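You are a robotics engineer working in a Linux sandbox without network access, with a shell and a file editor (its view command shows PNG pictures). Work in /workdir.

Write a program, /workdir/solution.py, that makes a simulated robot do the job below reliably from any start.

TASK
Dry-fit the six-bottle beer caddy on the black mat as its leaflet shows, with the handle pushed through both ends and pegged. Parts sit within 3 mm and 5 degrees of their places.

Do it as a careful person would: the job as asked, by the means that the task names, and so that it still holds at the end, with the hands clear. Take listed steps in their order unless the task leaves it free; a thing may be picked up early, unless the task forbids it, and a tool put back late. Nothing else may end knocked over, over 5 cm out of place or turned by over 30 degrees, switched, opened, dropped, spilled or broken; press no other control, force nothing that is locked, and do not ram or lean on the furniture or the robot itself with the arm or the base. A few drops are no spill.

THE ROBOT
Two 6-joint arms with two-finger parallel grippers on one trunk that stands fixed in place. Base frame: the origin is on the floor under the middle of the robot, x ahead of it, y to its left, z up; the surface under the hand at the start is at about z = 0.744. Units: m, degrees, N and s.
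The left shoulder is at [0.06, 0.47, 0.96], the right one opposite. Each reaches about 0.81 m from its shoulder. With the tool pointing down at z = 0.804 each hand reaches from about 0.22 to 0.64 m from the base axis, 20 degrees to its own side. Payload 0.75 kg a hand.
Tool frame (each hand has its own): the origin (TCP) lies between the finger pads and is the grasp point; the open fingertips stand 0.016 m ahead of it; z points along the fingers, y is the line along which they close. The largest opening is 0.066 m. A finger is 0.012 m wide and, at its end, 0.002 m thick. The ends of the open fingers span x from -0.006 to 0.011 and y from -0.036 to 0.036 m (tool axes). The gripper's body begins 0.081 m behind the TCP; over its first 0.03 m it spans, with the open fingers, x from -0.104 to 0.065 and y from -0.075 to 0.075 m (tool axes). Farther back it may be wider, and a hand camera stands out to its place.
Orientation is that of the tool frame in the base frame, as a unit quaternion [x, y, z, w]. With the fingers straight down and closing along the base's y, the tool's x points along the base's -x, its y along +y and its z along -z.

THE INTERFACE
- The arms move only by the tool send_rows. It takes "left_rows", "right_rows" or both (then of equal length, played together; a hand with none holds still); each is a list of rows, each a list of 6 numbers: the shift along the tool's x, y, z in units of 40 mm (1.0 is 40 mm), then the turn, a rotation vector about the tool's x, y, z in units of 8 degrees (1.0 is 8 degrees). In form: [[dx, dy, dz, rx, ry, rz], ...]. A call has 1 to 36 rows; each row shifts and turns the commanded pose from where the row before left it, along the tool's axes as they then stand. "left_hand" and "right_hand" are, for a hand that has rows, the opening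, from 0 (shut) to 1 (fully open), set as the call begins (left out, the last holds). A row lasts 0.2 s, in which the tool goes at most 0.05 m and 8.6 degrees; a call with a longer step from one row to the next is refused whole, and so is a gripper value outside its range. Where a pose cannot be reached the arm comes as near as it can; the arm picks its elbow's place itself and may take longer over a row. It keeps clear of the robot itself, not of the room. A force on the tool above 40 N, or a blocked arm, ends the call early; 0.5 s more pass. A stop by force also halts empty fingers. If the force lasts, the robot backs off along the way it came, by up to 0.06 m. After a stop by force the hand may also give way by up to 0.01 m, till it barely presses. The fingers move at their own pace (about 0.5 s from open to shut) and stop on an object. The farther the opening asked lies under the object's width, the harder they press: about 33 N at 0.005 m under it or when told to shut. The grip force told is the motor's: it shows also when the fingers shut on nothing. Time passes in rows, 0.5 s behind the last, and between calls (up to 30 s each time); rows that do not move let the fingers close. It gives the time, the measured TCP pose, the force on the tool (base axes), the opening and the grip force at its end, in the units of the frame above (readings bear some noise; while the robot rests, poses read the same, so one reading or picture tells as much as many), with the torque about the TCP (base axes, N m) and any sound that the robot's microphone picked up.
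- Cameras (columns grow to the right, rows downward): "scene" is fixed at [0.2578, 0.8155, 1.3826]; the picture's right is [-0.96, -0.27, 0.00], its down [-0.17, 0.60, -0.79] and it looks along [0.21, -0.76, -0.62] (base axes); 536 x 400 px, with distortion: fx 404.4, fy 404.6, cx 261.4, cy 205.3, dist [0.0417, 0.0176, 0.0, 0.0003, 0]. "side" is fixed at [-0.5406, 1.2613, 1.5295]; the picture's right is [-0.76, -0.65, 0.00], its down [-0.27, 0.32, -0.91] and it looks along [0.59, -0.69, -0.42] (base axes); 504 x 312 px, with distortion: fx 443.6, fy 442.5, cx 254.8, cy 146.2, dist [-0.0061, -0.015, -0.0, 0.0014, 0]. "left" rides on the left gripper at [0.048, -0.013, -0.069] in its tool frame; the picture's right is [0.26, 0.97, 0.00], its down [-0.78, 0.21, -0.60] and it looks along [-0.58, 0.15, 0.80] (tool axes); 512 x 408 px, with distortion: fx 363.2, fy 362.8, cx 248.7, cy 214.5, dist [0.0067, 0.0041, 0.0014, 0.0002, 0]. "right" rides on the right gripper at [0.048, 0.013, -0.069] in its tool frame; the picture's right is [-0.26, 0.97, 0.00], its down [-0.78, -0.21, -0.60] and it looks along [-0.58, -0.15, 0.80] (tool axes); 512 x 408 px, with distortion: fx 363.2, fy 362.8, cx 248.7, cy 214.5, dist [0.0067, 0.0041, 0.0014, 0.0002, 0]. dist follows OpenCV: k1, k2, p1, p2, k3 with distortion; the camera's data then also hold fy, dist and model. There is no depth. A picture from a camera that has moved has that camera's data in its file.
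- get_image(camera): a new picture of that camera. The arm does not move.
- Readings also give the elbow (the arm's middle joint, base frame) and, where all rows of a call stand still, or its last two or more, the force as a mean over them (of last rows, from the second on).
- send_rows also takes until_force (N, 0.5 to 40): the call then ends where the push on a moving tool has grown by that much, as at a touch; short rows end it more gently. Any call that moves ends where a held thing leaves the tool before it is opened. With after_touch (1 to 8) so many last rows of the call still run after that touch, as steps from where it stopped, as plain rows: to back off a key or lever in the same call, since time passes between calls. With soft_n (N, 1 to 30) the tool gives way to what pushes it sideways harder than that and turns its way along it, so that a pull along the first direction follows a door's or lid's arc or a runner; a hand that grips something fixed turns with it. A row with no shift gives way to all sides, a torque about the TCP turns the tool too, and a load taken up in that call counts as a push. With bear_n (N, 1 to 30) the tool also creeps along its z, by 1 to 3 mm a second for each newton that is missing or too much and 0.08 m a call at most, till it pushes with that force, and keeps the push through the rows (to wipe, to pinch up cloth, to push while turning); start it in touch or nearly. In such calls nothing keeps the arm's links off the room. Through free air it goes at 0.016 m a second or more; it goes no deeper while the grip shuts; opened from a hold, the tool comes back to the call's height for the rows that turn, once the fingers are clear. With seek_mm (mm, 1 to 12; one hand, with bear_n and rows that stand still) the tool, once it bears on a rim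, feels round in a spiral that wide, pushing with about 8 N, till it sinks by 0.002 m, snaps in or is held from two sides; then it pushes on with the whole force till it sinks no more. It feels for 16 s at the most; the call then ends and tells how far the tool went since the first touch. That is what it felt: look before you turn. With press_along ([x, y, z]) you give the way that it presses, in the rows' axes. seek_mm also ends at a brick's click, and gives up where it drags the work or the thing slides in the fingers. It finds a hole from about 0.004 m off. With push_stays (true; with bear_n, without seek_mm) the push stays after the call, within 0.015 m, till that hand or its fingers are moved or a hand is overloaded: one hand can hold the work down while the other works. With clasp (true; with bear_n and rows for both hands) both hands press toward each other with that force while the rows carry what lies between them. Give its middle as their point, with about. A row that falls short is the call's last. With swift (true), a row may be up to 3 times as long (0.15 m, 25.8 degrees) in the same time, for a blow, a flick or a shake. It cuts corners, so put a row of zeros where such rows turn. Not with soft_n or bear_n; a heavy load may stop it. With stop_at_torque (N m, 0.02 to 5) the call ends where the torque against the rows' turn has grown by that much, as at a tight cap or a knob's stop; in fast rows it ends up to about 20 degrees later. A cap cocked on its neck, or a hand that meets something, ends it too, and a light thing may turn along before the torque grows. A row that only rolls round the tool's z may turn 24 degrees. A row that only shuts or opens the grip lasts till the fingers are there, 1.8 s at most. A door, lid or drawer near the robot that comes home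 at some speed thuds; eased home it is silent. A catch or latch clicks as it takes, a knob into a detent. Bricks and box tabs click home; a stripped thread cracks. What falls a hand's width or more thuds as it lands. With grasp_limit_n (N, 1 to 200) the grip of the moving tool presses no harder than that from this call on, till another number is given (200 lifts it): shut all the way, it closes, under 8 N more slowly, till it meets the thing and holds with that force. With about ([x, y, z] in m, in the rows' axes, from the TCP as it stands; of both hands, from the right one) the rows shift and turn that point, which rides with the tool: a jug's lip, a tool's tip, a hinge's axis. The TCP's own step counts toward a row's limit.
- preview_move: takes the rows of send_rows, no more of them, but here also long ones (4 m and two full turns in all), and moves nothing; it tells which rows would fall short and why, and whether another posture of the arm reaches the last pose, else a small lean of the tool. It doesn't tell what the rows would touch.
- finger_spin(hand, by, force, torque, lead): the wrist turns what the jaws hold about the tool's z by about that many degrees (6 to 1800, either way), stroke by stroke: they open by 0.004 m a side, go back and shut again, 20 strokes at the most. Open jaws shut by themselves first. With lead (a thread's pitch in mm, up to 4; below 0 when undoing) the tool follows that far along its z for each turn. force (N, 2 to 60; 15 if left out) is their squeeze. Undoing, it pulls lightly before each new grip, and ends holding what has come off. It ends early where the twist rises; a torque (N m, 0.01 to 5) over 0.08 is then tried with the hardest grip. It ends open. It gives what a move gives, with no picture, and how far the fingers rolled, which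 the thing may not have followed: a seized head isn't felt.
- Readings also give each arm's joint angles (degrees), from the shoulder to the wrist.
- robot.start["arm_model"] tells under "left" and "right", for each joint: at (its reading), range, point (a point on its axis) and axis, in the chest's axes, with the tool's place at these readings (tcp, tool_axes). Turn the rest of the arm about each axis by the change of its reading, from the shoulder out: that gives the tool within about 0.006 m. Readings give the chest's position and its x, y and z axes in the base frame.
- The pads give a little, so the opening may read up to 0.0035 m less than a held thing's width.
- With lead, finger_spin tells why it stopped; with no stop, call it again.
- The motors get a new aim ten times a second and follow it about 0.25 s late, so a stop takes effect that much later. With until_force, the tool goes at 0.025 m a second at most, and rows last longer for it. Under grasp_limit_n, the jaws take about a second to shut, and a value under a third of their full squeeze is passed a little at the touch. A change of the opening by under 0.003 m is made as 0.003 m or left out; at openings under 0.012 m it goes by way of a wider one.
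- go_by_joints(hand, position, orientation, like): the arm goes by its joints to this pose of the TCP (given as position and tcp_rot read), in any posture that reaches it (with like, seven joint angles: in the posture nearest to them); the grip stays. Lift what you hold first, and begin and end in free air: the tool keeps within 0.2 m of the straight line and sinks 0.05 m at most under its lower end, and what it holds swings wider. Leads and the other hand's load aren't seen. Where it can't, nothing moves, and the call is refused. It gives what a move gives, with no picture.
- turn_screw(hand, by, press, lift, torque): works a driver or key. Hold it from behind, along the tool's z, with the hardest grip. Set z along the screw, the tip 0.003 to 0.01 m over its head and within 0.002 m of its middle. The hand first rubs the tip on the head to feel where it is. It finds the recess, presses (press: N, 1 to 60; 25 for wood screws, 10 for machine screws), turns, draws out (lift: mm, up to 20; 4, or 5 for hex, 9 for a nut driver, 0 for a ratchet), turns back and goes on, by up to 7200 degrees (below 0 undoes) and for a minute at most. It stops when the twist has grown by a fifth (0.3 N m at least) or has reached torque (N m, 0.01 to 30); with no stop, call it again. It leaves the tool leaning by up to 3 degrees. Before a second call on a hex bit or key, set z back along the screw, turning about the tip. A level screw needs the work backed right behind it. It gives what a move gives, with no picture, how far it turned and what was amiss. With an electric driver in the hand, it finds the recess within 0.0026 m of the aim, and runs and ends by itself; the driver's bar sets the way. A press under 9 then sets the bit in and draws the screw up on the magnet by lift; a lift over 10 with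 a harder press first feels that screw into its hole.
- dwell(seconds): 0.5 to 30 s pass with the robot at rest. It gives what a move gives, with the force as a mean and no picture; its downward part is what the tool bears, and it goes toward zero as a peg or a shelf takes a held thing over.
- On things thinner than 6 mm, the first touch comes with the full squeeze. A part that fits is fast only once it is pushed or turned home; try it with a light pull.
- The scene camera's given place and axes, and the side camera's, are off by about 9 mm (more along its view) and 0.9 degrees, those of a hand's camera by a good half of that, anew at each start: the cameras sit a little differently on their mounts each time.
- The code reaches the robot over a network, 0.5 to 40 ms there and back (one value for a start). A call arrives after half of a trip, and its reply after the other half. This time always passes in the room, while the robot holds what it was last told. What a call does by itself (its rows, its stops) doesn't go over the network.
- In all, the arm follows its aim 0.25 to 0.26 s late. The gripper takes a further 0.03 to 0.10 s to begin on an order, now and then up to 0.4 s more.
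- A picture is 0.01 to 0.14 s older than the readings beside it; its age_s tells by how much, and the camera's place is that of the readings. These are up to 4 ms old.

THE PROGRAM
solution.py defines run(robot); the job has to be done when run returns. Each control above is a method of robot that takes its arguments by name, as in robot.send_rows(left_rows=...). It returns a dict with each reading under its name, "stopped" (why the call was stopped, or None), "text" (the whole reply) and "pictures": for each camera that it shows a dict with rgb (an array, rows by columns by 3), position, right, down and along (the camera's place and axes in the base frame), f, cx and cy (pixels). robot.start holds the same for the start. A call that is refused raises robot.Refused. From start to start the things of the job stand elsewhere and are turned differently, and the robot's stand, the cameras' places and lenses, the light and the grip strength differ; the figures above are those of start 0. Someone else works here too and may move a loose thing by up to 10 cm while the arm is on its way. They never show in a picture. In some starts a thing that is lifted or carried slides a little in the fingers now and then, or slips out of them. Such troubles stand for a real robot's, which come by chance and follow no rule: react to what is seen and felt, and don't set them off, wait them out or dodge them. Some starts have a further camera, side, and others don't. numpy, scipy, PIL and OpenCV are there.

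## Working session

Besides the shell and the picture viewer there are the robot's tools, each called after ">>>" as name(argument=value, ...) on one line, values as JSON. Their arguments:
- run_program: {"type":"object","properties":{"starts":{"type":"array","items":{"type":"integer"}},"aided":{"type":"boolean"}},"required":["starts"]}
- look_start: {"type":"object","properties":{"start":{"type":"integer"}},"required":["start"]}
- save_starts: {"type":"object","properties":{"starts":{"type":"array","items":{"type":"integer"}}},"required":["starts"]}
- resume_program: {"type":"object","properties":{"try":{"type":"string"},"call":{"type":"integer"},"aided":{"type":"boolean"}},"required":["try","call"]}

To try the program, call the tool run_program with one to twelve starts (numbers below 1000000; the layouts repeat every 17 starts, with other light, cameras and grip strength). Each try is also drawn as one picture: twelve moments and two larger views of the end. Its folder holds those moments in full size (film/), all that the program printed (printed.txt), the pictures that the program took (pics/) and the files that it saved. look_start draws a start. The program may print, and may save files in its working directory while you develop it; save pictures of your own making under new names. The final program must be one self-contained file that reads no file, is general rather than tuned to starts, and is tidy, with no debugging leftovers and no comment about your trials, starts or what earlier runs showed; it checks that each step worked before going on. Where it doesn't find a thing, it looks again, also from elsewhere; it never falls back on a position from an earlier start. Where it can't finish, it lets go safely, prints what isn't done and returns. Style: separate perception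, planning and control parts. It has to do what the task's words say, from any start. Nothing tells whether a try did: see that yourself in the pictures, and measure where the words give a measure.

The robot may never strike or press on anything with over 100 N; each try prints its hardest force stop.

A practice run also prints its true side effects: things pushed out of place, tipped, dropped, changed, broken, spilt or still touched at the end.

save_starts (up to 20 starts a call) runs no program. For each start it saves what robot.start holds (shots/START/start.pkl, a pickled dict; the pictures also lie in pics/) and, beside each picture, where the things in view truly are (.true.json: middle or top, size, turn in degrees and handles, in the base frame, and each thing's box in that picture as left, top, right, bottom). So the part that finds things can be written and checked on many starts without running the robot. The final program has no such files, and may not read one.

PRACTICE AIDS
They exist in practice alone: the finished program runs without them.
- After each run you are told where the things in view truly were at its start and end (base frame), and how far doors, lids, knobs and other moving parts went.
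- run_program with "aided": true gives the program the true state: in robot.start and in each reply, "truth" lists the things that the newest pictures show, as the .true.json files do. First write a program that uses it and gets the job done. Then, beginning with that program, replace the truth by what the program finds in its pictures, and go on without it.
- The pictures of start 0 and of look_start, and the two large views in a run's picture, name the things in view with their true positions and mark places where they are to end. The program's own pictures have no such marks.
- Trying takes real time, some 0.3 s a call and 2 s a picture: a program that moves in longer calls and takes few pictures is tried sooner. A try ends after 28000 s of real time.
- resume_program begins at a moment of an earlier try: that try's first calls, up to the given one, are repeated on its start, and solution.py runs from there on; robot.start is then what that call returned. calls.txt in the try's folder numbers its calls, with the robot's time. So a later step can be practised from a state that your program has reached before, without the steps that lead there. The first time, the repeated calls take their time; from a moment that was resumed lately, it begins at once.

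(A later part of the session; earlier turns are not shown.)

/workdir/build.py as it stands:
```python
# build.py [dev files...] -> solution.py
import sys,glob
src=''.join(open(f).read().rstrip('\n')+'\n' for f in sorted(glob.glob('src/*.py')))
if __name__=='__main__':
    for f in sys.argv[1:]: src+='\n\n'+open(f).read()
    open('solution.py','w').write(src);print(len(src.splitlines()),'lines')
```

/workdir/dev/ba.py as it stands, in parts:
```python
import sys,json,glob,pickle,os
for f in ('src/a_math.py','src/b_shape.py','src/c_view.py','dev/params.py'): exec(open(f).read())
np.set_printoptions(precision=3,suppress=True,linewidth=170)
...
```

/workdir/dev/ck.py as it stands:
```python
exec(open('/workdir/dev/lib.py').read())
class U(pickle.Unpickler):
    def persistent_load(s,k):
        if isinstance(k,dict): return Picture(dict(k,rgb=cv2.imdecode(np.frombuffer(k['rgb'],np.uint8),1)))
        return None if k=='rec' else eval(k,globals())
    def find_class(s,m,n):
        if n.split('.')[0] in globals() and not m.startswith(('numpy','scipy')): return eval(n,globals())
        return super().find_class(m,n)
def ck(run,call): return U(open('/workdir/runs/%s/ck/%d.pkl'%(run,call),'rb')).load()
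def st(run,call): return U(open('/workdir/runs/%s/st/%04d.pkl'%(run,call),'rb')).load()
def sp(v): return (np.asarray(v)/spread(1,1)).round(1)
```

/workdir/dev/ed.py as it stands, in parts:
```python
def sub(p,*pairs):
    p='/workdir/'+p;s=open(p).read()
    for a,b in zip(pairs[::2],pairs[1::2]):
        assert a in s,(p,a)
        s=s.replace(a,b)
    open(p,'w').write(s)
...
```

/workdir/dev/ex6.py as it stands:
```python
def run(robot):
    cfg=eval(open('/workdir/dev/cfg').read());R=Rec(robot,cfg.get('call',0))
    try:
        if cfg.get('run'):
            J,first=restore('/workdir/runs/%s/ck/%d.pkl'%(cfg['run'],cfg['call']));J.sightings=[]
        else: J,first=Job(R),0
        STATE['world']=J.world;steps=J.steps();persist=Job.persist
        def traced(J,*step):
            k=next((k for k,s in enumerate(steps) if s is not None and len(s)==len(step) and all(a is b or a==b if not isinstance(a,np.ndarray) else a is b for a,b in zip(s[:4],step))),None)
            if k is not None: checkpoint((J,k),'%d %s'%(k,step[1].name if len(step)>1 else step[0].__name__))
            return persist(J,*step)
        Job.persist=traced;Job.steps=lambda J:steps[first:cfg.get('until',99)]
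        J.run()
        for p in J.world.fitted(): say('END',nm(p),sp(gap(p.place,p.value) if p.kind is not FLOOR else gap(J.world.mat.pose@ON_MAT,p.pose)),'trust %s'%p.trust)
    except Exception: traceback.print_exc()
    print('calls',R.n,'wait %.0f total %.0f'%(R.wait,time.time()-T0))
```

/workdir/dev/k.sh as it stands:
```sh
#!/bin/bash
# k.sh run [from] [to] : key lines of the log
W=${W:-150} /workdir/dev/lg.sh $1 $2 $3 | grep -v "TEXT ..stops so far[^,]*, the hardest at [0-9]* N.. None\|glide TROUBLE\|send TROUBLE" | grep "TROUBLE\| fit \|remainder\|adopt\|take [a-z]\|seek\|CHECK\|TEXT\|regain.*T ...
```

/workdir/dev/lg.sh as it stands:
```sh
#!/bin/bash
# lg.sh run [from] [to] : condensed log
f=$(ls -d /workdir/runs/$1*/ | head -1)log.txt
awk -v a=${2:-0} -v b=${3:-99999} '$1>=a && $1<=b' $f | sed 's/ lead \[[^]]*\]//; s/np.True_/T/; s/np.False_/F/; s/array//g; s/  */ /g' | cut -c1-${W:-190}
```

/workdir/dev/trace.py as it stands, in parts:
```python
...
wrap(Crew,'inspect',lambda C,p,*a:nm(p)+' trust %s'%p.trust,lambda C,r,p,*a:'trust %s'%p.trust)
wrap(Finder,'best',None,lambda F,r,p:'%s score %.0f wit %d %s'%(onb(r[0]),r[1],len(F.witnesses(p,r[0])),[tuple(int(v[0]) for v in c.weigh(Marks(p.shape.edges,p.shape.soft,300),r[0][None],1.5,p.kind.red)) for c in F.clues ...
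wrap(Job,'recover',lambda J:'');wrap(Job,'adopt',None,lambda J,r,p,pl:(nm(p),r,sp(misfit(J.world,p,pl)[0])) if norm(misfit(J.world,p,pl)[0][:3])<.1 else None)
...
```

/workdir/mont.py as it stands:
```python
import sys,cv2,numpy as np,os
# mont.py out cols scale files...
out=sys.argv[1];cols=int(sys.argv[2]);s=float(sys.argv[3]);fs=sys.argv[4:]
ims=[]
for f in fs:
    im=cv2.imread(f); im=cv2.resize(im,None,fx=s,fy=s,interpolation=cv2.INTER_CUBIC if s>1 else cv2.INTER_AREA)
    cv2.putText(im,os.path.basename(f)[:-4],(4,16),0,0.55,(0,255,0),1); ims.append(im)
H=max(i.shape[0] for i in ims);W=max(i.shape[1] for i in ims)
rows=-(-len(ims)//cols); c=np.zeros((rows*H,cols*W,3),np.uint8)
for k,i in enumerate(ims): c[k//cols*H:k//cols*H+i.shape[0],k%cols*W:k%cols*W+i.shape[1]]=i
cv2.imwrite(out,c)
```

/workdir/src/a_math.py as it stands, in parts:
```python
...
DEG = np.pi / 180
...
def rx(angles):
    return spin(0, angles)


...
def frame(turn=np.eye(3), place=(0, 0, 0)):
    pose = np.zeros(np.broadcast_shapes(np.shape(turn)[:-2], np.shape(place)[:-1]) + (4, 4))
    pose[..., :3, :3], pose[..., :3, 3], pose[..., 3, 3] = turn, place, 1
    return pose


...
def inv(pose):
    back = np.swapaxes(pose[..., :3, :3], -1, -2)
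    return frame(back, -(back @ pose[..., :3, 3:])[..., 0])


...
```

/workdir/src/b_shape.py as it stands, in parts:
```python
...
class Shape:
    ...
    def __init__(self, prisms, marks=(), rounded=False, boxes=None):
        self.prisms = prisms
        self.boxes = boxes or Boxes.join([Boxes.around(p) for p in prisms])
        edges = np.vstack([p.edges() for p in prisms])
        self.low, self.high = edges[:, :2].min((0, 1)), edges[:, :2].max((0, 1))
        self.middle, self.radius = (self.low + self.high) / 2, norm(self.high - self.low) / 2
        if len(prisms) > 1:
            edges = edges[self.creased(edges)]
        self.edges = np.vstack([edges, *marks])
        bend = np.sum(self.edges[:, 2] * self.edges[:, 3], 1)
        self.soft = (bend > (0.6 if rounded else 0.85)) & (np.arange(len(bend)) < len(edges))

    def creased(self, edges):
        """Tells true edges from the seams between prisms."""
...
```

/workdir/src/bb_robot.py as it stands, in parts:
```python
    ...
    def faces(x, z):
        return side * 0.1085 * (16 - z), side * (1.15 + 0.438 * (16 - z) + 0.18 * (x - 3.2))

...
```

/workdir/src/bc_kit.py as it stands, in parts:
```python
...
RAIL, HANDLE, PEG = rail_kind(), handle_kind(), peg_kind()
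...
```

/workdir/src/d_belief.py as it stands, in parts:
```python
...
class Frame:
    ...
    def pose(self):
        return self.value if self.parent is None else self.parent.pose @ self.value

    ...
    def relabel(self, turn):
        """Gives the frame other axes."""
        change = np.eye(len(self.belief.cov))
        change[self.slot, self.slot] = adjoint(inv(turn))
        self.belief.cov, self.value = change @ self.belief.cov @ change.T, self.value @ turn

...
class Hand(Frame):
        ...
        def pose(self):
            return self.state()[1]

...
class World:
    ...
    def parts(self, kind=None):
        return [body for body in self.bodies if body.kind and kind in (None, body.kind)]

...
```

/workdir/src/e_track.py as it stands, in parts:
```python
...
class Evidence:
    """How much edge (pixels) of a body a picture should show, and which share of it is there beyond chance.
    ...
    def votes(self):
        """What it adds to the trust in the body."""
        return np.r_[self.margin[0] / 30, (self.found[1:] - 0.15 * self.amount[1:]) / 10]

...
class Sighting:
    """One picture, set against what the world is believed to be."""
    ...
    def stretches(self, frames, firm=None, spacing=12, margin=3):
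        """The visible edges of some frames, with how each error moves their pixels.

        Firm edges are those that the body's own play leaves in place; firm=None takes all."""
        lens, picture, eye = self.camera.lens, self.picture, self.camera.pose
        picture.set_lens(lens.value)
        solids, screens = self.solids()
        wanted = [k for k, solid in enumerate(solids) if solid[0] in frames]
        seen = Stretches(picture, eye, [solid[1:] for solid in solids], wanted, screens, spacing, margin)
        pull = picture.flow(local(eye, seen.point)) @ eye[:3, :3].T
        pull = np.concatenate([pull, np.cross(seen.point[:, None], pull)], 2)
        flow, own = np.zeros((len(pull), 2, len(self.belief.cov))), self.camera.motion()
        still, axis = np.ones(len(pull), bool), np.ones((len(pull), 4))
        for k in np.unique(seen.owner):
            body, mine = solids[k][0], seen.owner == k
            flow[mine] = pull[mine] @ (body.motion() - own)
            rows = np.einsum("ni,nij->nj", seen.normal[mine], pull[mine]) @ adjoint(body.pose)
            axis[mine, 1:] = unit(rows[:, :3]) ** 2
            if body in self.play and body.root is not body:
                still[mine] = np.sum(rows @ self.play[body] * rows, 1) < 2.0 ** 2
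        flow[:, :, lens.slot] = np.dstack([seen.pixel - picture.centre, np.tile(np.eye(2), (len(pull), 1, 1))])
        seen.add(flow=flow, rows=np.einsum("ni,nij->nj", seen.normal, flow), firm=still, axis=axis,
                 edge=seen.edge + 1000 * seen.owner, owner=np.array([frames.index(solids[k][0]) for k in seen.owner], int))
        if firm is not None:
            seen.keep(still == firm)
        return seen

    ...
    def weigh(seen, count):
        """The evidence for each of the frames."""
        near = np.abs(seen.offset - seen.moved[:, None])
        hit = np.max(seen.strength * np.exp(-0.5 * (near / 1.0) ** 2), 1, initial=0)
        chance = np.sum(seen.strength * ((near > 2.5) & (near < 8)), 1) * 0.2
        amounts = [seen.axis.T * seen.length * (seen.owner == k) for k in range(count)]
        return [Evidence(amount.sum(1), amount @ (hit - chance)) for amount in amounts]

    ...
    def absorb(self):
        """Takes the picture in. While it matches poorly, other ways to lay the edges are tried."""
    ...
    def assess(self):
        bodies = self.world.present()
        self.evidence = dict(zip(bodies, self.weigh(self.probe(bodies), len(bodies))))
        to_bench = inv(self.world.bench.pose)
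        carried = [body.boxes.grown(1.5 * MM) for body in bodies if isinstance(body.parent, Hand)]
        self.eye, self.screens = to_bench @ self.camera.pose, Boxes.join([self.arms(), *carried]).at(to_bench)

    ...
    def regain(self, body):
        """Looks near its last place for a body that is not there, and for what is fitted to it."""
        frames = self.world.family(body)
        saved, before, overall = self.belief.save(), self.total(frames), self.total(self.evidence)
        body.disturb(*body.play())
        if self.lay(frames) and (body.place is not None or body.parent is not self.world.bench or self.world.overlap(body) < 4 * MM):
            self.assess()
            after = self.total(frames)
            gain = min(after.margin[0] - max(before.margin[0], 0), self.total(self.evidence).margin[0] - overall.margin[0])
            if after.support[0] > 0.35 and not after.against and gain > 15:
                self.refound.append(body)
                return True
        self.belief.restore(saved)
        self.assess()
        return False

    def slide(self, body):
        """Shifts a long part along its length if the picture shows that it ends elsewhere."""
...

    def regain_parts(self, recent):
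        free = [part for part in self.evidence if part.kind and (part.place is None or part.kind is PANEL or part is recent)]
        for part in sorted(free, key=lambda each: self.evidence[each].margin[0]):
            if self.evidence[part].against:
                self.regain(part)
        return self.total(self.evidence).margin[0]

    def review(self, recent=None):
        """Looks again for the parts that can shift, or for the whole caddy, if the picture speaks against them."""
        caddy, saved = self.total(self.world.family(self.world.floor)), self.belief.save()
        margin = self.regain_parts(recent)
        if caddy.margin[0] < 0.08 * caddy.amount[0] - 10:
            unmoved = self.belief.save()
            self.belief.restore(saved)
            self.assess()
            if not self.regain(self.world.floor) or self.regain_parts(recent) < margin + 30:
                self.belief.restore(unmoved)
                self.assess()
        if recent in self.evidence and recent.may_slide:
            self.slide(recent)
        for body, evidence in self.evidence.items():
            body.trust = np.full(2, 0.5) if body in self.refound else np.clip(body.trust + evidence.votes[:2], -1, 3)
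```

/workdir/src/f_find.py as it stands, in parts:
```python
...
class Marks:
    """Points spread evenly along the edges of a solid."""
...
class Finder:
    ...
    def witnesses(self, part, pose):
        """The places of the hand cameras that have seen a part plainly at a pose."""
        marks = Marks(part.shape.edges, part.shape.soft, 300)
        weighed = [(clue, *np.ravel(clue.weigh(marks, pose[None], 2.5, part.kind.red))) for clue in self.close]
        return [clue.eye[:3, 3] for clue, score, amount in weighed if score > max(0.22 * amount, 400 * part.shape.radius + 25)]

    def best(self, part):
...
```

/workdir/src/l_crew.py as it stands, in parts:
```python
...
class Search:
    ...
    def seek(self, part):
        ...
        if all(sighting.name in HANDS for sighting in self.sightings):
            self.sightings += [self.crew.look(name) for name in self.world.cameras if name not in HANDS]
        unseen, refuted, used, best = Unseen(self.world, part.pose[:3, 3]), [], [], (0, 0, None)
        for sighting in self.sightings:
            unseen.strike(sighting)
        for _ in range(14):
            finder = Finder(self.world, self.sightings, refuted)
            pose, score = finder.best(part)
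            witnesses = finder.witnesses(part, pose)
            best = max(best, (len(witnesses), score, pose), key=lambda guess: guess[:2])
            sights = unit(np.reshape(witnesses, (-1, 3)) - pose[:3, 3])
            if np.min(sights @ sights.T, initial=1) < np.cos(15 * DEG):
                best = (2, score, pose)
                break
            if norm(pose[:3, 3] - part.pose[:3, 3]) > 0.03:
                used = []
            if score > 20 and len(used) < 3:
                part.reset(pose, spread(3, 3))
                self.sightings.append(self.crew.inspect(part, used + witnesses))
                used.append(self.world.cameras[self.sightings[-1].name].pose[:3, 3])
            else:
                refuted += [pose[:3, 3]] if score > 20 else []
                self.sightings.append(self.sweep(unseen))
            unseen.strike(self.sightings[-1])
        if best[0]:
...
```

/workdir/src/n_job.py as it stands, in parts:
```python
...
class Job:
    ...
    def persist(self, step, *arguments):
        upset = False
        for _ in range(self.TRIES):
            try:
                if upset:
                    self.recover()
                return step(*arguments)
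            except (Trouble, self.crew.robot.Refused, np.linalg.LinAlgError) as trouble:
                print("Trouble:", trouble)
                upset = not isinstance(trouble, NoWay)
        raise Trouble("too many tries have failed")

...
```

```bash
cd /workdir && cat > /tmp/e.py <<'EOF'
exec(open('/workdir/dev/ed.py').read())
sub('src/b_shape.py','''        self.soft = (bend > (0.6 if rounded else 0.85)) & (np.arange(len(bend)) < len(edges))
''','''        self.soft = (bend > (0.6 if rounded else 0.85)) & (np.arange(len(bend)) < len(edges))
        self.plainness = 0.7 if rounded else 1.0  # how much of its outline a picture can be expected to show
''')
sub('src/e_track.py','''firm=still, axis=axis,
                 edge=seen.edge''','''firm=still, axis=axis,
                 plainness=np.array([solid[1].plainness for solid in solids])[seen.owner],
                 edge=seen.edge''',
'Evidence(amount.sum(1), amount @ (hit - chance))','Evidence(amount @ seen.plainness, amount @ (hit - chance))',
'if after.support[0] > 0.35 and not after.against and gain > 15:','if after.support[0] > (0.27 if after.votes[1] > 2 else 0.35) and not after.against and gain > 15:',
'''    def regain_parts(self, recent):''','''    def roll(self, handle):
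        """Turns the handle about its length if the picture shows its bores on the other two faces."""
        before, quarter = self.evidence[handle].found[0], frame(rx(90 * DEG))
        handle.relabel(quarter)
        self.assess()
        if self.evidence[handle].found[0] < before + 15:
            handle.relabel(inv(quarter))
            self.assess()

    def regain_parts(self, recent):''',
'''            self.slide(recent)
''','''            self.slide(recent)
            if recent.kind is HANDLE:
                self.roll(recent)
''')
sub('src/f_find.py','''        """The places of the hand cameras that have seen a part plainly at a pose."""
        marks = Marks(part.shape.edges, part.shape.soft, 300)
        weighed = [(clue, *np.ravel(clue.weigh(marks, pose[None], 2.5, part.kind.red))) for clue in self.close]
        return [clue.eye[:3, 3] for clue, score, amount in weighed if score > max(0.22 * amount, 400 * part.shape.radius + 25)]
''','''        """The places of the hand cameras that have seen a part plainly at a pose, and how many have seen that it is not there."""
        marks, enough = Marks(part.shape.edges, part.shape.soft, 300), 400 * part.shape.radius + 25
        weighed = [(clue, *np.ravel(clue.weigh(marks, pose[None], 2.5, part.kind.red))) for clue in self.close]
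        return ([clue.eye[:3, 3] for clue, score, amount in weighed if score > max(0.22 * amount * part.shape.plainness, enough)],
                sum(score < -max(0.1 * amount, enough / 2) for _, score, amount in weighed))
''')
sub('src/l_crew.py','''            witnesses = finder.witnesses(part, pose)
            best = max(best, (len(witnesses), score, pose), key=lambda guess: guess[:2])
''','''            witnesses, deniers = finder.witnesses(part, pose)
            if deniers > 1:
                witnesses = []
            best = max(best, (len(witnesses), score, pose), key=lambda guess: guess[:2])
''','if score > 20 and len(used) < 3:','if score > 20 and len(used) < 3 and deniers < 2:')
sub('dev/trace.py','len(F.witnesses(p,r[0])),','len(F.witnesses(p,r[0])[0]),')
sub('src/n_job.py','np.linalg.LinAlgError) as trouble','ValueError) as trouble')
EOF
python3 /tmp/e.py; cat > /tmp/t.py <<'EOF'
exec(open('/workdir/dev/ck.py').read())
for c in (6,11,13,15,17):
    W,name,pic,recent=st('021_start1',c)
    h=W.parts(HANDLE)[0]
    S=Sighting(W,name,pic);S.absorb();t=time.time();S.review(h)
    print(c,h.pose[:3,2],h.trust,S.evidence[h].amount,S.evidence[h].support,time.time()-t)
EOF
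python3 /tmp/t.py; grep -n "rounded" src/*.py
```

```text
6 [-0. -0.  1.] [1.207 1.403] [640.924  26.234 602.649  12.04 ] [0.306 0.685 0.282 0.69 ] 0.2773716449737549
11 [ 0.032  0.002 -0.999] [3. 3.] [681.063  36.049 273.981 371.033] [0.789 1.116 0.762 0.777] 0.23425626754760742
13 [-0.997 -0.066 -0.025] [3.    2.989] [593.908   0.963 125.107 467.838] [0.565 0.154 0.538 0.573] 0.24273109436035156
15 [ 0.04   0.001 -0.999] [3. 3.] [545.359  14.497 407.52  123.342] [0.573 0.906 0.548 0.616] 0.23241662979125977
17 [-0.997 -0.07  -0.019] [3. 3.] [457.453   5.535  45.552 406.366] [0.502 1.051 0.573 0.486] 0.24930930137634277
src/b_shape.py:177:    def __init__(self, prisms, marks=(), rounded=False, boxes=None):
src/b_shape.py:187:        self.soft = (bend > (0.6 if rounded else 0.85)) & (np.arange(len(bend)) < len(edges))
src/b_shape.py:188:        self.plainness = 0.7 if rounded else 1.0  # how much of its outline a picture can be expected to show
src/bc_kit.py:75:    return Kind("handle", Shape([Prism("yzx", section, -147.3, 147.3)], rims, rounded=True), TURNS_XZ,
```

```bash
cd /workdir && rm -rf runs/018* runs/019* && python3 build.py dev/trace.py dev/ex6.py && cat dev/cfg
```

```text
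3199 lines
dict()
```

>>> run_program(starts=[35,60,41,47])

```text
start 35: the program ran to its end; ended at 2535 s after 1274 calls; force stops 1, the hardest at 40 N; side effects: none; picture: runs/022_start35/film.png
truly, at the start (base frame, m): caddy floor middle [0.552, -0.002, 0.751], turned -90.0 degrees; end panel middle [0.505, -0.332, 0.874], turned 0.0 degrees; pale slat middle [0.419, 0.395, 0.763], turned 0.0 degrees; red slat middle [0.419, 0.226, 0.763], turned 0.0 degrees; pale slat middle [0.419, 0.311, 0.763], turned 0.0 degrees; top rail middle [0.354, -0.009, 0.757], turned -90.0 degrees; short divider middle [0.505, -0.207, 0.781], turned 0.0 degrees; handle peg middle [0.552, 0.271, 0.77], turned 124.0 degrees; end panel middle [0.505, -0.396, 0.874], turned 0.0 degrees; pale slat middle [0.419, 0.353, 0.763], turned 0.0 degrees; red slat middle [0.419, 0.185, 0.763], turned 0.0 degrees; pale slat middle [0.647, 0.291, 0.753], turned -90.0 degrees; top rail middle [0.412, -0.002, 0.757], turned -90.0 degrees; short divider middle [0.505, -0.267, 0.781], turned 0.0 degrees; handle peg middle [0.576, 0.362, 0.77], turned -61.0 degrees; long divider middle [0.335, -0.293, 0.786], turned -90.0 degrees
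truly, at the end (base frame, m): caddy floor middle [0.601, 0.001, 0.751], turned -98.0 degrees; end panel middle [0.585, -0.11, 0.872], turned -8.0 degrees; pale slat middle [0.676, -0.009, 0.837], turned 82.0 degrees; red slat middle [0.526, 0.012, 0.811], turned 82.0 degrees; pale slat middle [0.676, -0.01, 0.785], turned -98.0 degrees; top rail middle [0.518, 0.013, 0.855], turned -98.0 degrees; short divider middle [0.596, -0.034, 0.795], turned -7.0 degrees; handle peg middle [0.46, 0.046, 0.75], turned 46.0 degrees; end panel middle [0.617, 0.112, 0.872], turned 172.0 degrees; pale slat middle [0.526, 0.012, 0.785], turned 82.0 degrees; red slat middle [0.676, -0.009, 0.811], turned 82.0 degrees; pale slat middle [0.526, 0.012, 0.837], turned -98.0 degrees; top rail middle [0.685, -0.011, 0.855], turned -98.0 degrees; short divider middle [0.606, 0.037, 0.795], turned -7.0 degrees; handle peg middle [0.582, -0.126, 0.984], turned -18.0 degrees; long divider middle [0.601, 0.002, 0.792], turned 82.0 degrees
Trouble: the pale slat has shifted too far in the fingers
Trouble: the right arm was stopped: stopped in row 8 (right hand): the force on the tool passed its limit at 40 N (the readings are from after the stop); the commanded pose is now the measured one
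Trouble: the red slat does not sit in its place
Trouble: no pale slat was found
Trouble: no pale slat was found
Trouble: no pale slat was found
Trouble: no pale slat was found
Trouble: no pale slat was found
Trouble: the handle does not go in
Trouble: the handle does not go in
Trouble: the caddy has been pushed out of place
Trouble: the handle does not go in
Trouble: the left arm was stopped: stopped in row 3 (left hand): the arm was blocked (hand on something outside); the commanded pose is now the measured one
Trouble: the handle has shifted too far in the fingers
Trouble: the right hand does not get to where it is sent
Trouble: the peg does not sit in its place
Trouble: the peg has shifted too far in the fingers
Trouble: the fingers missed the peg
Trouble: the left hand does not get to where it is sent
Trouble: the left hand does not get to where it is sent
Trouble: the left hand does not get to where it is sent
Trouble: the left hand does not get to where it is sent
Trouble: the left hand does not get to where it is sent
Trouble: the peg has shifted too far in the fingers
Trouble: the left hand does not get to where it is sent
Giving up: too many tries have failed
Not done: one peg is not fitted; one peg is not fitted
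calls 1274 wait 1232 total 1900

start 60: the program ran to its end; ended at 1001 s after 591 calls; force stops 1, the hardest at 40 N; side effects: none; picture: runs/022_start60/film.png
truly, at the start (base frame, m): caddy floor middle [0.552, -0.002, 0.751], turned -90.0 degrees; end panel middle [0.505, -0.332, 0.874], turned 0.0 degrees; pale slat middle [0.419, 0.395, 0.763], turned 0.0 degrees; red slat middle [0.419, 0.227, 0.763], turned 0.0 degrees; pale slat middle [0.419, 0.311, 0.763], turned 0.0 degrees; top rail middle [0.35, -0.002, 0.757], turned -90.0 degrees; short divider middle [0.505, -0.207, 0.781], turned 0.0 degrees; handle peg middle [0.584, 0.298, 0.772], turned 129.0 degrees; end panel middle [0.505, -0.395, 0.874], turned 0.0 degrees; pale slat middle [0.419, 0.353, 0.763], turned 0.0 degrees; red slat middle [0.48, 0.16, 0.754], turned 180.0 degrees; pale slat middle [0.419, 0.269, 0.763], turned 0.0 degrees; top rail middle [0.412, -0.002, 0.757], turned -90.0 degrees; short divider middle [0.505, -0.267, 0.781], turned 0.0 degrees; handle peg middle [0.265, 0.202, 0.766], turned -52.0 degrees; long divider middle [0.335, -0.292, 0.786], turned -90.0 degrees
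truly, at the end (base frame, m): caddy floor middle [0.551, -0.004, 0.751], turned -94.0 degrees; end panel middle [0.545, -0.116, 0.872], turned -4.0 degrees; pale slat middle [0.419, 0.395, 0.763], turned 0.0 degrees; red slat middle [0.419, 0.227, 0.763], turned 0.0 degrees; pale slat middle [0.419, 0.311, 0.763], turned 0.0 degrees; top rail middle [0.35, -0.002, 0.757], turned -90.0 degrees; short divider middle [0.414, -0.173, 0.758], turned 4.0 degrees; handle peg middle [0.584, 0.298, 0.772], turned 129.0 degrees; end panel middle [0.559, 0.108, 0.872], turned 177.0 degrees; pale slat middle [0.419, 0.353, 0.763], turned 0.0 degrees; red slat middle [0.48, 0.16, 0.754], turned 180.0 degrees; pale slat middle [0.419, 0.269, 0.763], turned 0.0 degrees; top rail middle [0.412, -0.002, 0.757], turned -90.0 degrees; short divider middle [0.505, -0.267, 0.781], turned 0.0 degrees; handle peg middle [0.265, 0.202, 0.766], turned -52.0 degrees; long divider middle [0.608, -0.008, 0.763], turned -94.0 degrees
Trouble: the right arm was stopped: stopped in row 11 (right hand): the force on the tool passed its limit at 40 N (the readings are from after the stop); the commanded pose is now the measured one
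Trouble: the short divider does not go in
Trouble: the short divider does not go in
Trouble: the left hand does not get to where it is sent
Trouble: the short divider does not go in
Trouble: the short divider does not go in
Trouble: the short divider does not go in
Trouble: the short divider does not go in
Trouble: the short divider does not go in
Trouble: the right hand does not get to where it is sent
Giving up: too many tries have failed
Not done: one short divider is not fitted; one short divider is not fitted; one red slat is not fitted; one red slat is not fitted; one pale slat is not fitted; one pale slat is not fitted; one pale slat is not fitted; one pale slat is not fitted; one top rail is not fitted; one top rail is not fitted; one handle is not fitted; one peg is not fitted; one peg is not fitted; one long divider sits 9.7 mm and 16.5 degrees off
calls 591 wait 445 total 612

start 41: the program ran to its end; ended at 1189 s after 655 calls; force stops 0; side effects: none; picture: runs/022_start41/film.png
truly, at the start (base frame, m): caddy floor middle [0.552, -0.002, 0.751], turned -90.0 degrees; end panel middle [0.505, -0.332, 0.874], turned 0.0 degrees; pale slat middle [0.419, 0.395, 0.763], turned 0.0 degrees; red slat middle [0.419, 0.227, 0.763], turned 0.0 degrees; pale slat middle [0.419, 0.311, 0.763], turned 0.0 degrees; top rail middle [0.35, -0.002, 0.757], turned -90.0 degrees; short divider middle [0.505, -0.207, 0.781], turned 0.0 degrees; handle peg middle [0.588, 0.361, 0.77], turned -61.0 degrees; end panel middle [0.505, -0.395, 0.874], turned 0.0 degrees; pale slat middle [0.419, 0.353, 0.763], turned 0.0 degrees; red slat middle [0.419, 0.185, 0.763], turned 0.0 degrees; pale slat middle [0.419, 0.269, 0.763], turned 0.0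 degrees; top rail middle [0.412, -0.002, 0.757], turned -90.0 degrees; short divider middle [0.505, -0.267, 0.781], turned 0.0 degrees; handle peg middle [0.635, 0.263, 0.766], turned -172.0 degrees; long divider middle [0.335, -0.292, 0.786], turned -90.0 degrees
truly, at the end (base frame, m): caddy floor middle [0.552, -0.003, 0.751], turned -93.0 degrees; end panel middle [0.545, -0.115, 0.872], turned -3.0 degrees; pale slat middle [0.419, 0.395, 0.763], turned 0.0 degrees; red slat middle [0.419, 0.227, 0.763], turned 0.0 degrees; pale slat middle [0.419, 0.311, 0.763], turned 0.0 degrees; top rail middle [0.35, -0.002, 0.757], turned -90.0 degrees; short divider middle [0.669, -0.089, 0.76], turned -35.0 degrees; handle peg middle [0.588, 0.361, 0.77], turned -61.0 degrees; end panel middle [0.558, 0.109, 0.872], turned 177.0 degrees; pale slat middle [0.419, 0.353, 0.763], turned 0.0 degrees; red slat middle [0.419, 0.185, 0.763], turned 0.0 degrees; pale slat middle [0.419, 0.269, 0.763], turned 0.0 degrees; top rail middle [0.412, -0.002, 0.757], turned -90.0 degrees; short divider middle [0.416, 0.448, 0.745], turned -7.0 degrees; handle peg middle [0.635, 0.263, 0.766], turned -172.0 degrees; long divider middle [0.593, -0.006, 0.763], turned 87.0 degrees
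Trouble: the short divider does not sit in its place
Trouble: the short divider is not where it was
Trouble: the short divider does not go in
Trouble: the short divider does not go in
Trouble: the short divider does not go in
Trouble: the short divider does not go in
Trouble: the short divider does not go in
Trouble: the short divider does not go in
Trouble: the short divider does not go in
Trouble: the short divider does not go in
Giving up: too many tries have failed
Not done: one short divider is not fitted; one short divider is not fitted; one red slat is not fitted; one red slat is not fitted; one pale slat is not fitted; one pale slat is not fitted; one pale slat is not fitted; one pale slat is not fitted; one top rail is not fitted; one top rail is not fitted; one handle is not fitted; one peg is not fitted; one peg is not fitted; one long divider sits 11.1 mm and 7.1 degrees off
calls 655 wait 502 total 814

start 47: the program ran to its end; ended at 1089 s after 711 calls; force stops 0; side effects: none; picture: runs/022_start47/film.png
truly, at the start (base frame, m): caddy floor middle [0.547, -0.004, 0.751], turned -94.0 degrees; end panel middle [0.505, -0.332, 0.874], turned 0.0 degrees; pale slat middle [0.539, 0.438, 0.748], turned -17.0 degrees; red slat middle [0.417, 0.227, 0.763], turned 0.0 degrees; pale slat middle [0.419, 0.311, 0.763], turned 0.0 degrees; top rail middle [0.35, -0.002, 0.757], turned -90.0 degrees; short divider middle [0.505, -0.207, 0.781], turned 0.0 degrees; handle peg middle [0.58, 0.33, 0.77], turned -52.0 degrees; end panel middle [0.505, -0.396, 0.874], turned 0.0 degrees; pale slat middle [0.419, 0.353, 0.763], turned 0.0 degrees; red slat middle [0.419, 0.185, 0.763], turned 0.0 degrees; pale slat middle [0.419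, 0.269, 0.763], turned 0.0 degrees; top rail middle [0.402, 0.003, 0.757], turned -88.0 degrees; short divider middle [0.505, -0.267, 0.781], turned 0.0 degrees; handle peg middle [0.59, 0.212, 0.772], turned -90.0 degrees; long divider middle [0.335, -0.293, 0.786], turned -90.0 degrees
truly, at the end (base frame, m): caddy floor middle [0.553, -0.001, 0.751], turned -94.0 degrees; end panel middle [0.545, -0.113, 0.872], turned -4.0 degrees; pale slat middle [0.539, 0.438, 0.748], turned -17.0 degrees; red slat middle [0.417, 0.227, 0.763], turned 0.0 degrees; pale slat middle [0.419, 0.311, 0.763], turned 0.0 degrees; top rail middle [0.35, -0.002, 0.757], turned -90.0 degrees; short divider middle [0.545, -0.046, 0.8], turned -5.0 degrees; handle peg middle [0.58, 0.33, 0.77], turned -52.0 degrees; end panel middle [0.561, 0.11, 0.872], turned 176.0 degrees; pale slat middle [0.419, 0.353, 0.763], turned 0.0 degrees; red slat middle [0.419, 0.185, 0.763], turned 0.0 degrees; pale slat middle [0.419, 0.269, 0.763], turned 0.0 degrees; top rail middle [0.402, 0.003, 0.757], turned -88.0 degrees; short divider middle [0.505, -0.267, 0.781], turned 0.0 degrees; handle peg middle [0.59, 0.212, 0.772], turned -90.0 degrees; long divider middle [0.6, -0.004, 0.763], turned 86.0 degrees
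Trouble: the end panel does not go in
Trouble: the short divider does not go in
Trouble: the short divider does not go in
Trouble: the short divider does not go in
Trouble: the short divider does not go in
Trouble: the short divider does not go in
Trouble: the short divider does not sit in its place
Trouble: the short divider does not go in
Trouble: the short divider does not go in
Trouble: the short divider does not go in
Trouble: the short divider does not sit in its place
Giving up: too many tries have failed
Not done: one short divider is not fitted; one short divider is not fitted; one red slat is not fitted; one red slat is not fitted; one pale slat is not fitted; one pale slat is not fitted; one pale slat is not fitted; one pale slat is not fitted; one top rail is not fitted; one top rail is not fitted; one handle is not fitted; one peg is not fitted; one peg is not fitted; one long divider sits 5.1 mm and 7.1 degrees off
calls 711 wait 493 total 705
```

```bash
cd /workdir && for r in 60 41 47; do echo == $r; grep CHECKPOINT runs/022_start$r/log.txt | awk '{printf "%s:%s ",$4,$NF}'; echo; done; dev/k.sh 022_start47 | sed -n '/CHECKPOINT 4/,$p' | head -60
```

```text
== 60
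0:0 1:17 2:69 3:89 4:145 5:170 
== 41
0:0 1:16 2:83 3:109 4:158 5:187 
== 47
0:0 1:16 2:68 3:102 4:199 5:227 
199 CHECKPOINT 4 long divider 199
199 take long_divider0 right c[-12. 0. 66.] tilt 23 head -91 q[ 42. 19. 116. -19. 62. 144.] cost 0.0
208 fit long_divider0 f1.9 right c[-11. -0. 66.] tilt 29 head 46 q[ 46. 56. 48. 1. 46. -44.] cost 2.0
220 rem 1.5 a 1.3 off [0.5 1.6 1. 0.3 0. 0.1]
227 fit -> (([ 0.5, -0.1, 0. , 0.4, 0.2, 0.2]), 'floor', ([-1.7, -0.4, 0.4, 0. , 0. , -3.8]))
227 adopt -> ('long_divider0', T, ([ 0.5, -0.1, 0. , 0.4, 0.2, 0.2]))
227 CHECKPOINT 5 short divider 227
227 take short_divider0 right c[-40. 0. 61.] tilt 38 head -1 q[ 44. 26. 114. -68. 28. -77.] cost 0.0
235 fit short_divider0 f0.0 right c[-39. -0. 61.] tilt 38 head -5 q[ 54. 51. 62. -41. 53. -100.] cost 0.0
247 rem -1.1 a 2.8 off [-2.8 -0.2 -1.1 -0.2 0.3 0.3]
249 rem 7.7 a 5.7 off [-3.7 3.7 7.7 0.1 -0.5 0.1]
252 regain -> ('short_divider0', True)
252 rem 20.8 a 7.0 off [ 21.3 -0.7 26.6 0.4 -23.2 -0.7]
255 rem 6.0 a 1.5 off [ 1.8 1.1 6.1 -0.3 -1.3 -0.5]
257 rem 5.5 a 2.5 off [ 4.5 2.5 5.6 -0. -3.5 -0.3]
259 regain -> ('top_rail1', True)
259 rem 4.7 a 3.5 off [ 5.8 2.8 4.9 -0.5 -4.3 -0.2]
261 rem 4.5 a 4.5 off [ 6.3 3.2 4.7 -0.9 -4.3 -0.2]
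264 rem 7.0 a 9.4 off [-5.1 8.6 7.1 1.5 -1.1 -0.4]
266 fit TROUBLE the short divider does not go in
268 take short_divider0 left c[57. -0. 61.] tilt 34 head -81 q[ 40. 4. 108. 32. 45. 51.] cost 0.1
270 regain -> ('top_rail1', True)
277 fit short_divider0 f0.0 left c[56. -0. 60.] tilt 53 head -5 q[ 62. 57. 58. -62. 49. -87.] cost 0.1
286 rem -1.7 a 0.3 off [ 0. 0.4 -1.7 0.2 0. -0. ]
288 rem 8.1 a 0.7 off [ 2.6 0.7 8.1 0.3 -2.5 0.2]
290 rem 6.9 a 0.5 off [ 5. 0.1 7.1 0.3 -4.3 0.4]
292 rem 6.6 a 1.6 off [ 5.8 -0.5 6.8 0.9 -4.6 0.1]
294 rem 6.4 a 3.8 off [ 7.4 -2.2 6.6 1.2 -4.8 -0.2]
297 rem 8.6 a 2.0 off [ 2.7 -2.2 8.6 -0.5 -1.2 -0.6]
299 rem 7.5 a 2.2 off [ 4.8 -2.9 7.6 -0.7 -3. -0.4]
301 rem 6.8 a 3.1 off [ 6.1 -3.8 7. -0.5 -4.5 -0.6]
303 rem 6.5 a 3.9 off [ 6.8 -4.4 6.8 -0.4 -4.8 -0.8]
306 rem 7.9 a 1.5 off [ 2.3 -2. 7.9 -0.7 -1. -0. ]
308 rem 5.7 a 1.5 off [ 4.4 -2. 5.8 -0.4 -3.5 0. ]
310 rem 6.1 a 3.6 off [ 6.1 -5.6 6.4 -1.6 -4.5 -0.6]
312 rem 6.0 a 4.4 off [ 6.7 -5. 6.2 -0.5 -4.6 -0.8]
315 rem 6.4 a 1.9 off [ 3.1 -0.1 6.4 -0.2 -0.9 0.2]
317 rem 4.9 a 1.0 off [ 5.3 -0.4 5. -0. -3.5 0.3]
319 rem 4.9 a 1.9 off [ 6.3 -1.7 5. -0.1 -4.2 -0. ]
321 rem 4.8 a 3.9 off [ 7.5 -4.1 5. -0.4 -4.6 -0.5]
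323 fit TROUBLE the short divider does not go in
324 fit short_divider0 f0.0 left c[-56. 0. 61.] tilt 38 head -5 q[ 58. 59. 47. -37. 55. -110.] cost 0.3
335 rem 0.5 a 1.2 off [ 0.7 0.9 0.5 -0.3 0.3 -0. ]
337 rem 7.7 a 2.7 off [ 0.9 -3.5 7.7 -0.6 -0.9 -0.4]
339 rem 6.6 a 4.7 off [ 2.4 -4.6 6.8 -0.6 -4. -0.2]
342 rem 6.9 a 2.6 off [ 2.6 -2.5 7. -0.5 -0.6 -0.4]
344 rem 6.3 a 3.0 off [ 3.7 -2.6 6.3 -0.3 -1.3 -0.3]
346 rem 4.2 a 4.2 off [ 3.5 -4.3 4.4 -0.2 -3.7 -0.2]
349 rem 7.8 a 4.3 off [ 1.2 -6.2 7.9 -1.8 -2.3 -1.1]
352 rem 7.2 a 2.4 off [ 3. 0.5 7.3 -0.4 -0.6 -0.1]
354 rem 7.4 a 1.4 off [ 4.2 -3.5 7.5 -1.9 -2.7 -0.2]
356 rem 6.4 a 1.7 off [ 6.1 -3.9 6.7 -1.8 -4.8 -0.3]
358 rem 6.9 a 3.1 off [ 7.1 -5.4 7.2 -1.9 -5.3 -0.5]
360 fit TROUBLE the short divider does not go in
362 take short_divider0 right c[57. -0. 48.] tilt 44 head 45 q[39. 7. 67. 5. 62. 54.] cost 0.0
372 fit short_divider0 f0.0 right c[57. -0. 47.] tilt 38 head -5 q[ 56. 51. 64. -43. 52. -96.] cost 0.0
380 regain -> ('end_panel1', True)
383 rem 4.6 a 3.6 off [-0.4 3.7 4.6 0.6 -0.2 0.2]
385 rem 5.4 a 1.1 off [ 0.6 0.2 5.4 0.1 -1.4 -0.2]
387 rem 4.9 a 4.2 off [ 2.2 1.2 5.1 -0.1 -4.9 -0.1]
```

```bash
cd /workdir && W=220 dev/lg.sh 022_start47 218 250 | cut -c1-220; ls runs/022_start47/ov | sed -n '/^022/,/^025/p' | tr '\n' ' '
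```

```text
 218 235 settle -> [ 0.7 -0.3 0. -0. 0. -0.1]
 218 235 line_up -> doubt 1.22
 218 235 stroke 
 219 237 glide -> right err [ 1. -0.9 1.7] 0.5 F [-17. -20. 2.] w 4.8
 220 238 look -> left floor0 992/0.49 end_panel0 816/0.60 end_panel1 1094/0.39 long_divider0 926/0.53 short_divider0 377/0.67 short_divider1 364/0.62 top_rail0 558/0.55 top_rail1 95/0.82 | inhand [ 1.4 -0.1 -1. -0.2 0.1 
 220 238 remainder -> 1.5 of 5.0 astray 1.3 off [0.5 1.6 1. 0.3 0. 0.1]
 220 238 stroke -> True
 221 239 grip -> right F [-18. -19. 2.] w 12.9
 222 240 glide -> right err [ 1. -0.5 2.8] 0.6 F [-21. -20. 1.] w 12.9
 223 240 grip -> right F [-20. -20. 1.] w 27.8
 224 241 look -> left floor0 998/0.56 end_panel0 944/0.61 end_panel1 1061/0.40 long_divider0 855/0.56 short_divider0 377/0.62 short_divider1 364/0.60 top_rail0 556/0.54 top_rail1 95/0.90
 225 241 grip -> right F [-20. -20. 1.] w 33.8
 226 242 glide -> right err [-0.7 -1.5 -7.4] 0.8 F [ 2. 1. -8.] w 33.8
 227 243 look -> left floor0 999/0.55 end_panel0 1129/0.61 end_panel1 1083/0.43 long_divider0 992/0.58 short_divider0 377/0.62 short_divider1 364/0.56 top_rail0 556/0.56 top_rail1 95/0.89
 227 243 fit -> (([ 0.5, -0.1, 0. , 0.4, 0.2, 0.2]), 'floor', ([-1.7, -0.4, 0.4, 0. , 0. , -3.8]))
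 227 243 adopt -> ('long_divider0', T, ([ 0.5, -0.1, 0. , 0.4, 0.2, 0.2]))
 227 243 CHECKPOINT 5 short divider 227
 227 243 plan -> [('right', 0.0)]
 227 243 take short_divider0 right c[-40. 0. 61.] tilt 38 head -1 q[ 44. 26. 114. -68. 28. -77.] cost 0.0
 229 245 travel -> 4 corners q[ 50. 12. 120. -55. 35. -87.] right err [ 2.3 0.1 -3.7] 0.4 F [0. 3. 5.] w 66.0
 230 245 look -> right floor0 711/0.67 end_panel0 620/0.50 short_divider0 452/0.67 short_divider1 357/0.73 top_rail0 136/0.60 top_rail1 449/0.60
 231 246 glide -> right err [-0.9 0.4 -0. ] 0.1 F [-8. -7. 4.] w 33.8
 232 246 look -> right floor0 565/0.70 end_panel0 263/0.48 short_divider0 677/0.70 short_divider1 275/0.78
 233 247 glide -> right err [ 0.5 -0.3 0.7] 0.2 F [-7. -6. 5.] w 33.8
 233 247 settle [-0.8 -0.3 0.2 -0. -0.2 0. ]
 233 247 settle -> [-0.8 -0.3 0.2 -0. -0.2 0. ]
 234 247 grip -> right F [-7. -8. 6.] w 4.8
 234 247 take -> [ 0.9 0. 0.2 0. 0.2 -0. ]
 235 248 glide -> right err [-0. 0.4 -0.3] 0.2 F [ 0. -0. -9.] w 4.8
 235 248 plan -> [('right', 0.0)]
 235 248 fit short_divider0 fitting 0.0 right c[-39. -0. 61.] tilt 38 head -5 q[ 54. 51. 62. -41. 53. -100.] cost 0.0
 236 249 travel -> 2 corners q[ 20. -22. 108. 0. 80. 20.] left err [-2.8 4.6 0.9] 0.3 F [10. -4. 4.] w 66.0
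 237 251 travel -> 4 corners q[ 54. 44. 55. -36. 64. -110.] right err [0.7 2.1 5.7] 0.9 F [-2. -2. 3.] w 4.8
 237 251 line_up 
 237 251 best -> left promise 1.02
 238 252 travel -> 2 corners q[28. 19. 96. 73. 42. 35.] left err [-2.4 2.5 -5.3] 0.5 F [-11. 7. -0.] w 66.0
 239 253 look -> left floor0 955/0.57 end_panel0 441/0.42 end_panel1 1578/0.50 long_divider0 546/0.49 short_divider0 768/0.67 red_slat0 159/0.62 top_rail0 659/0.54 top_rail1 83/0.48 | inhand [ 0.8 -0.1 0.1 0.1 -0.3 0.1]
 240 254 glide -> right err [-2.5 -1.6 -5.1] 0.8 F [-4. -5. 2.] w 4.8
 241 254 look -> left floor0 836/0.62 end_panel0 269/0.34 end_panel1 1559/0.51 long_divider0 499/0.51 short_divider0 619/0.61 red_slat0 155/0.65 top_rail0 448/0.53 top_rail1 71/0.32 | inhand [ 0.8 -0.1 0.1 0.1 -0.3 0.2]
 241 254 settle [ 2.9 3.1 5.7 0.8 -0.3 0. ]
 245 256 settle -> [-0.3 -1.9 -2.5 -0.4 0.4 -0. ]
 245 256 line_up -> doubt 0.93
 245 256 stroke 
 246 257 glide -> right err [-1.4 0.2 -1.2] 0.5 F [-11. -18. 1.] w 4.8
 247 258 look -> left floor0 767/0.60 end_panel0 283/0.45 end_panel1 1550/0.50 long_divider0 484/0.51 short_divider0 548/0.66 red_slat0 113/0.63 top_rail0 368/0.52 | inhand [ 0.6 -0. -0. 0.1 -0.3 0.1]
 247 258 remainder -> -1.1 of 6.0 astray 2.8 off [-2.8 -0.2 -1.1 -0.2 0.3 0.3]
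 247 258 stroke -> True
 247 258 stroke 
 248 260 glide -> right err [-3.9 3.7 7.2] 0.6 F [-6. -3. 12.] w 5.3
 249 260 regain -> ('short_divider0', False)
 249 261 look -> left floor0 613/0.64 end_panel0 453/0.36 end_panel1 1532/0.53 long_divider0 587/0.03! short_divider0 374/-0.06! red_slat0 136/0.59 top_rail0 201/0.49 | inhand [ 0.6 -0.1 0. 0.1 -0.3 0.1]
 249 261 remainder -> 7.7 of 4.0 astray 5.7 off [-3.7 3.7 7.7 0.1 -0.5 0.1]
 249 261 stroke -> False
 250 262 glide -> right err [-1.3 -1.2 -6.1] 0.4 F [ 1. 0. -8.] w 4.8
 250 262 stroke 
0220_left.jpg 0224_left.jpg 0227_left.jpg 0230_right.jpg 0232_right.jpg 0239_left.jpg 0241_left.jpg 0247_left.jpg 0249_left.jpg 0249_regain.jpg 0252_left.jpg 
```

```bash
cd /workdir && cd runs/022_start47/ov && python3 /workdir/mont.py /workdir/v/a.png 3 0.55 0227_left.jpg 0241_left.jpg 0247_left.jpg 0249_left.jpg 0252_left.jpg 0255_left.jpg
```

```text
(no output)
```

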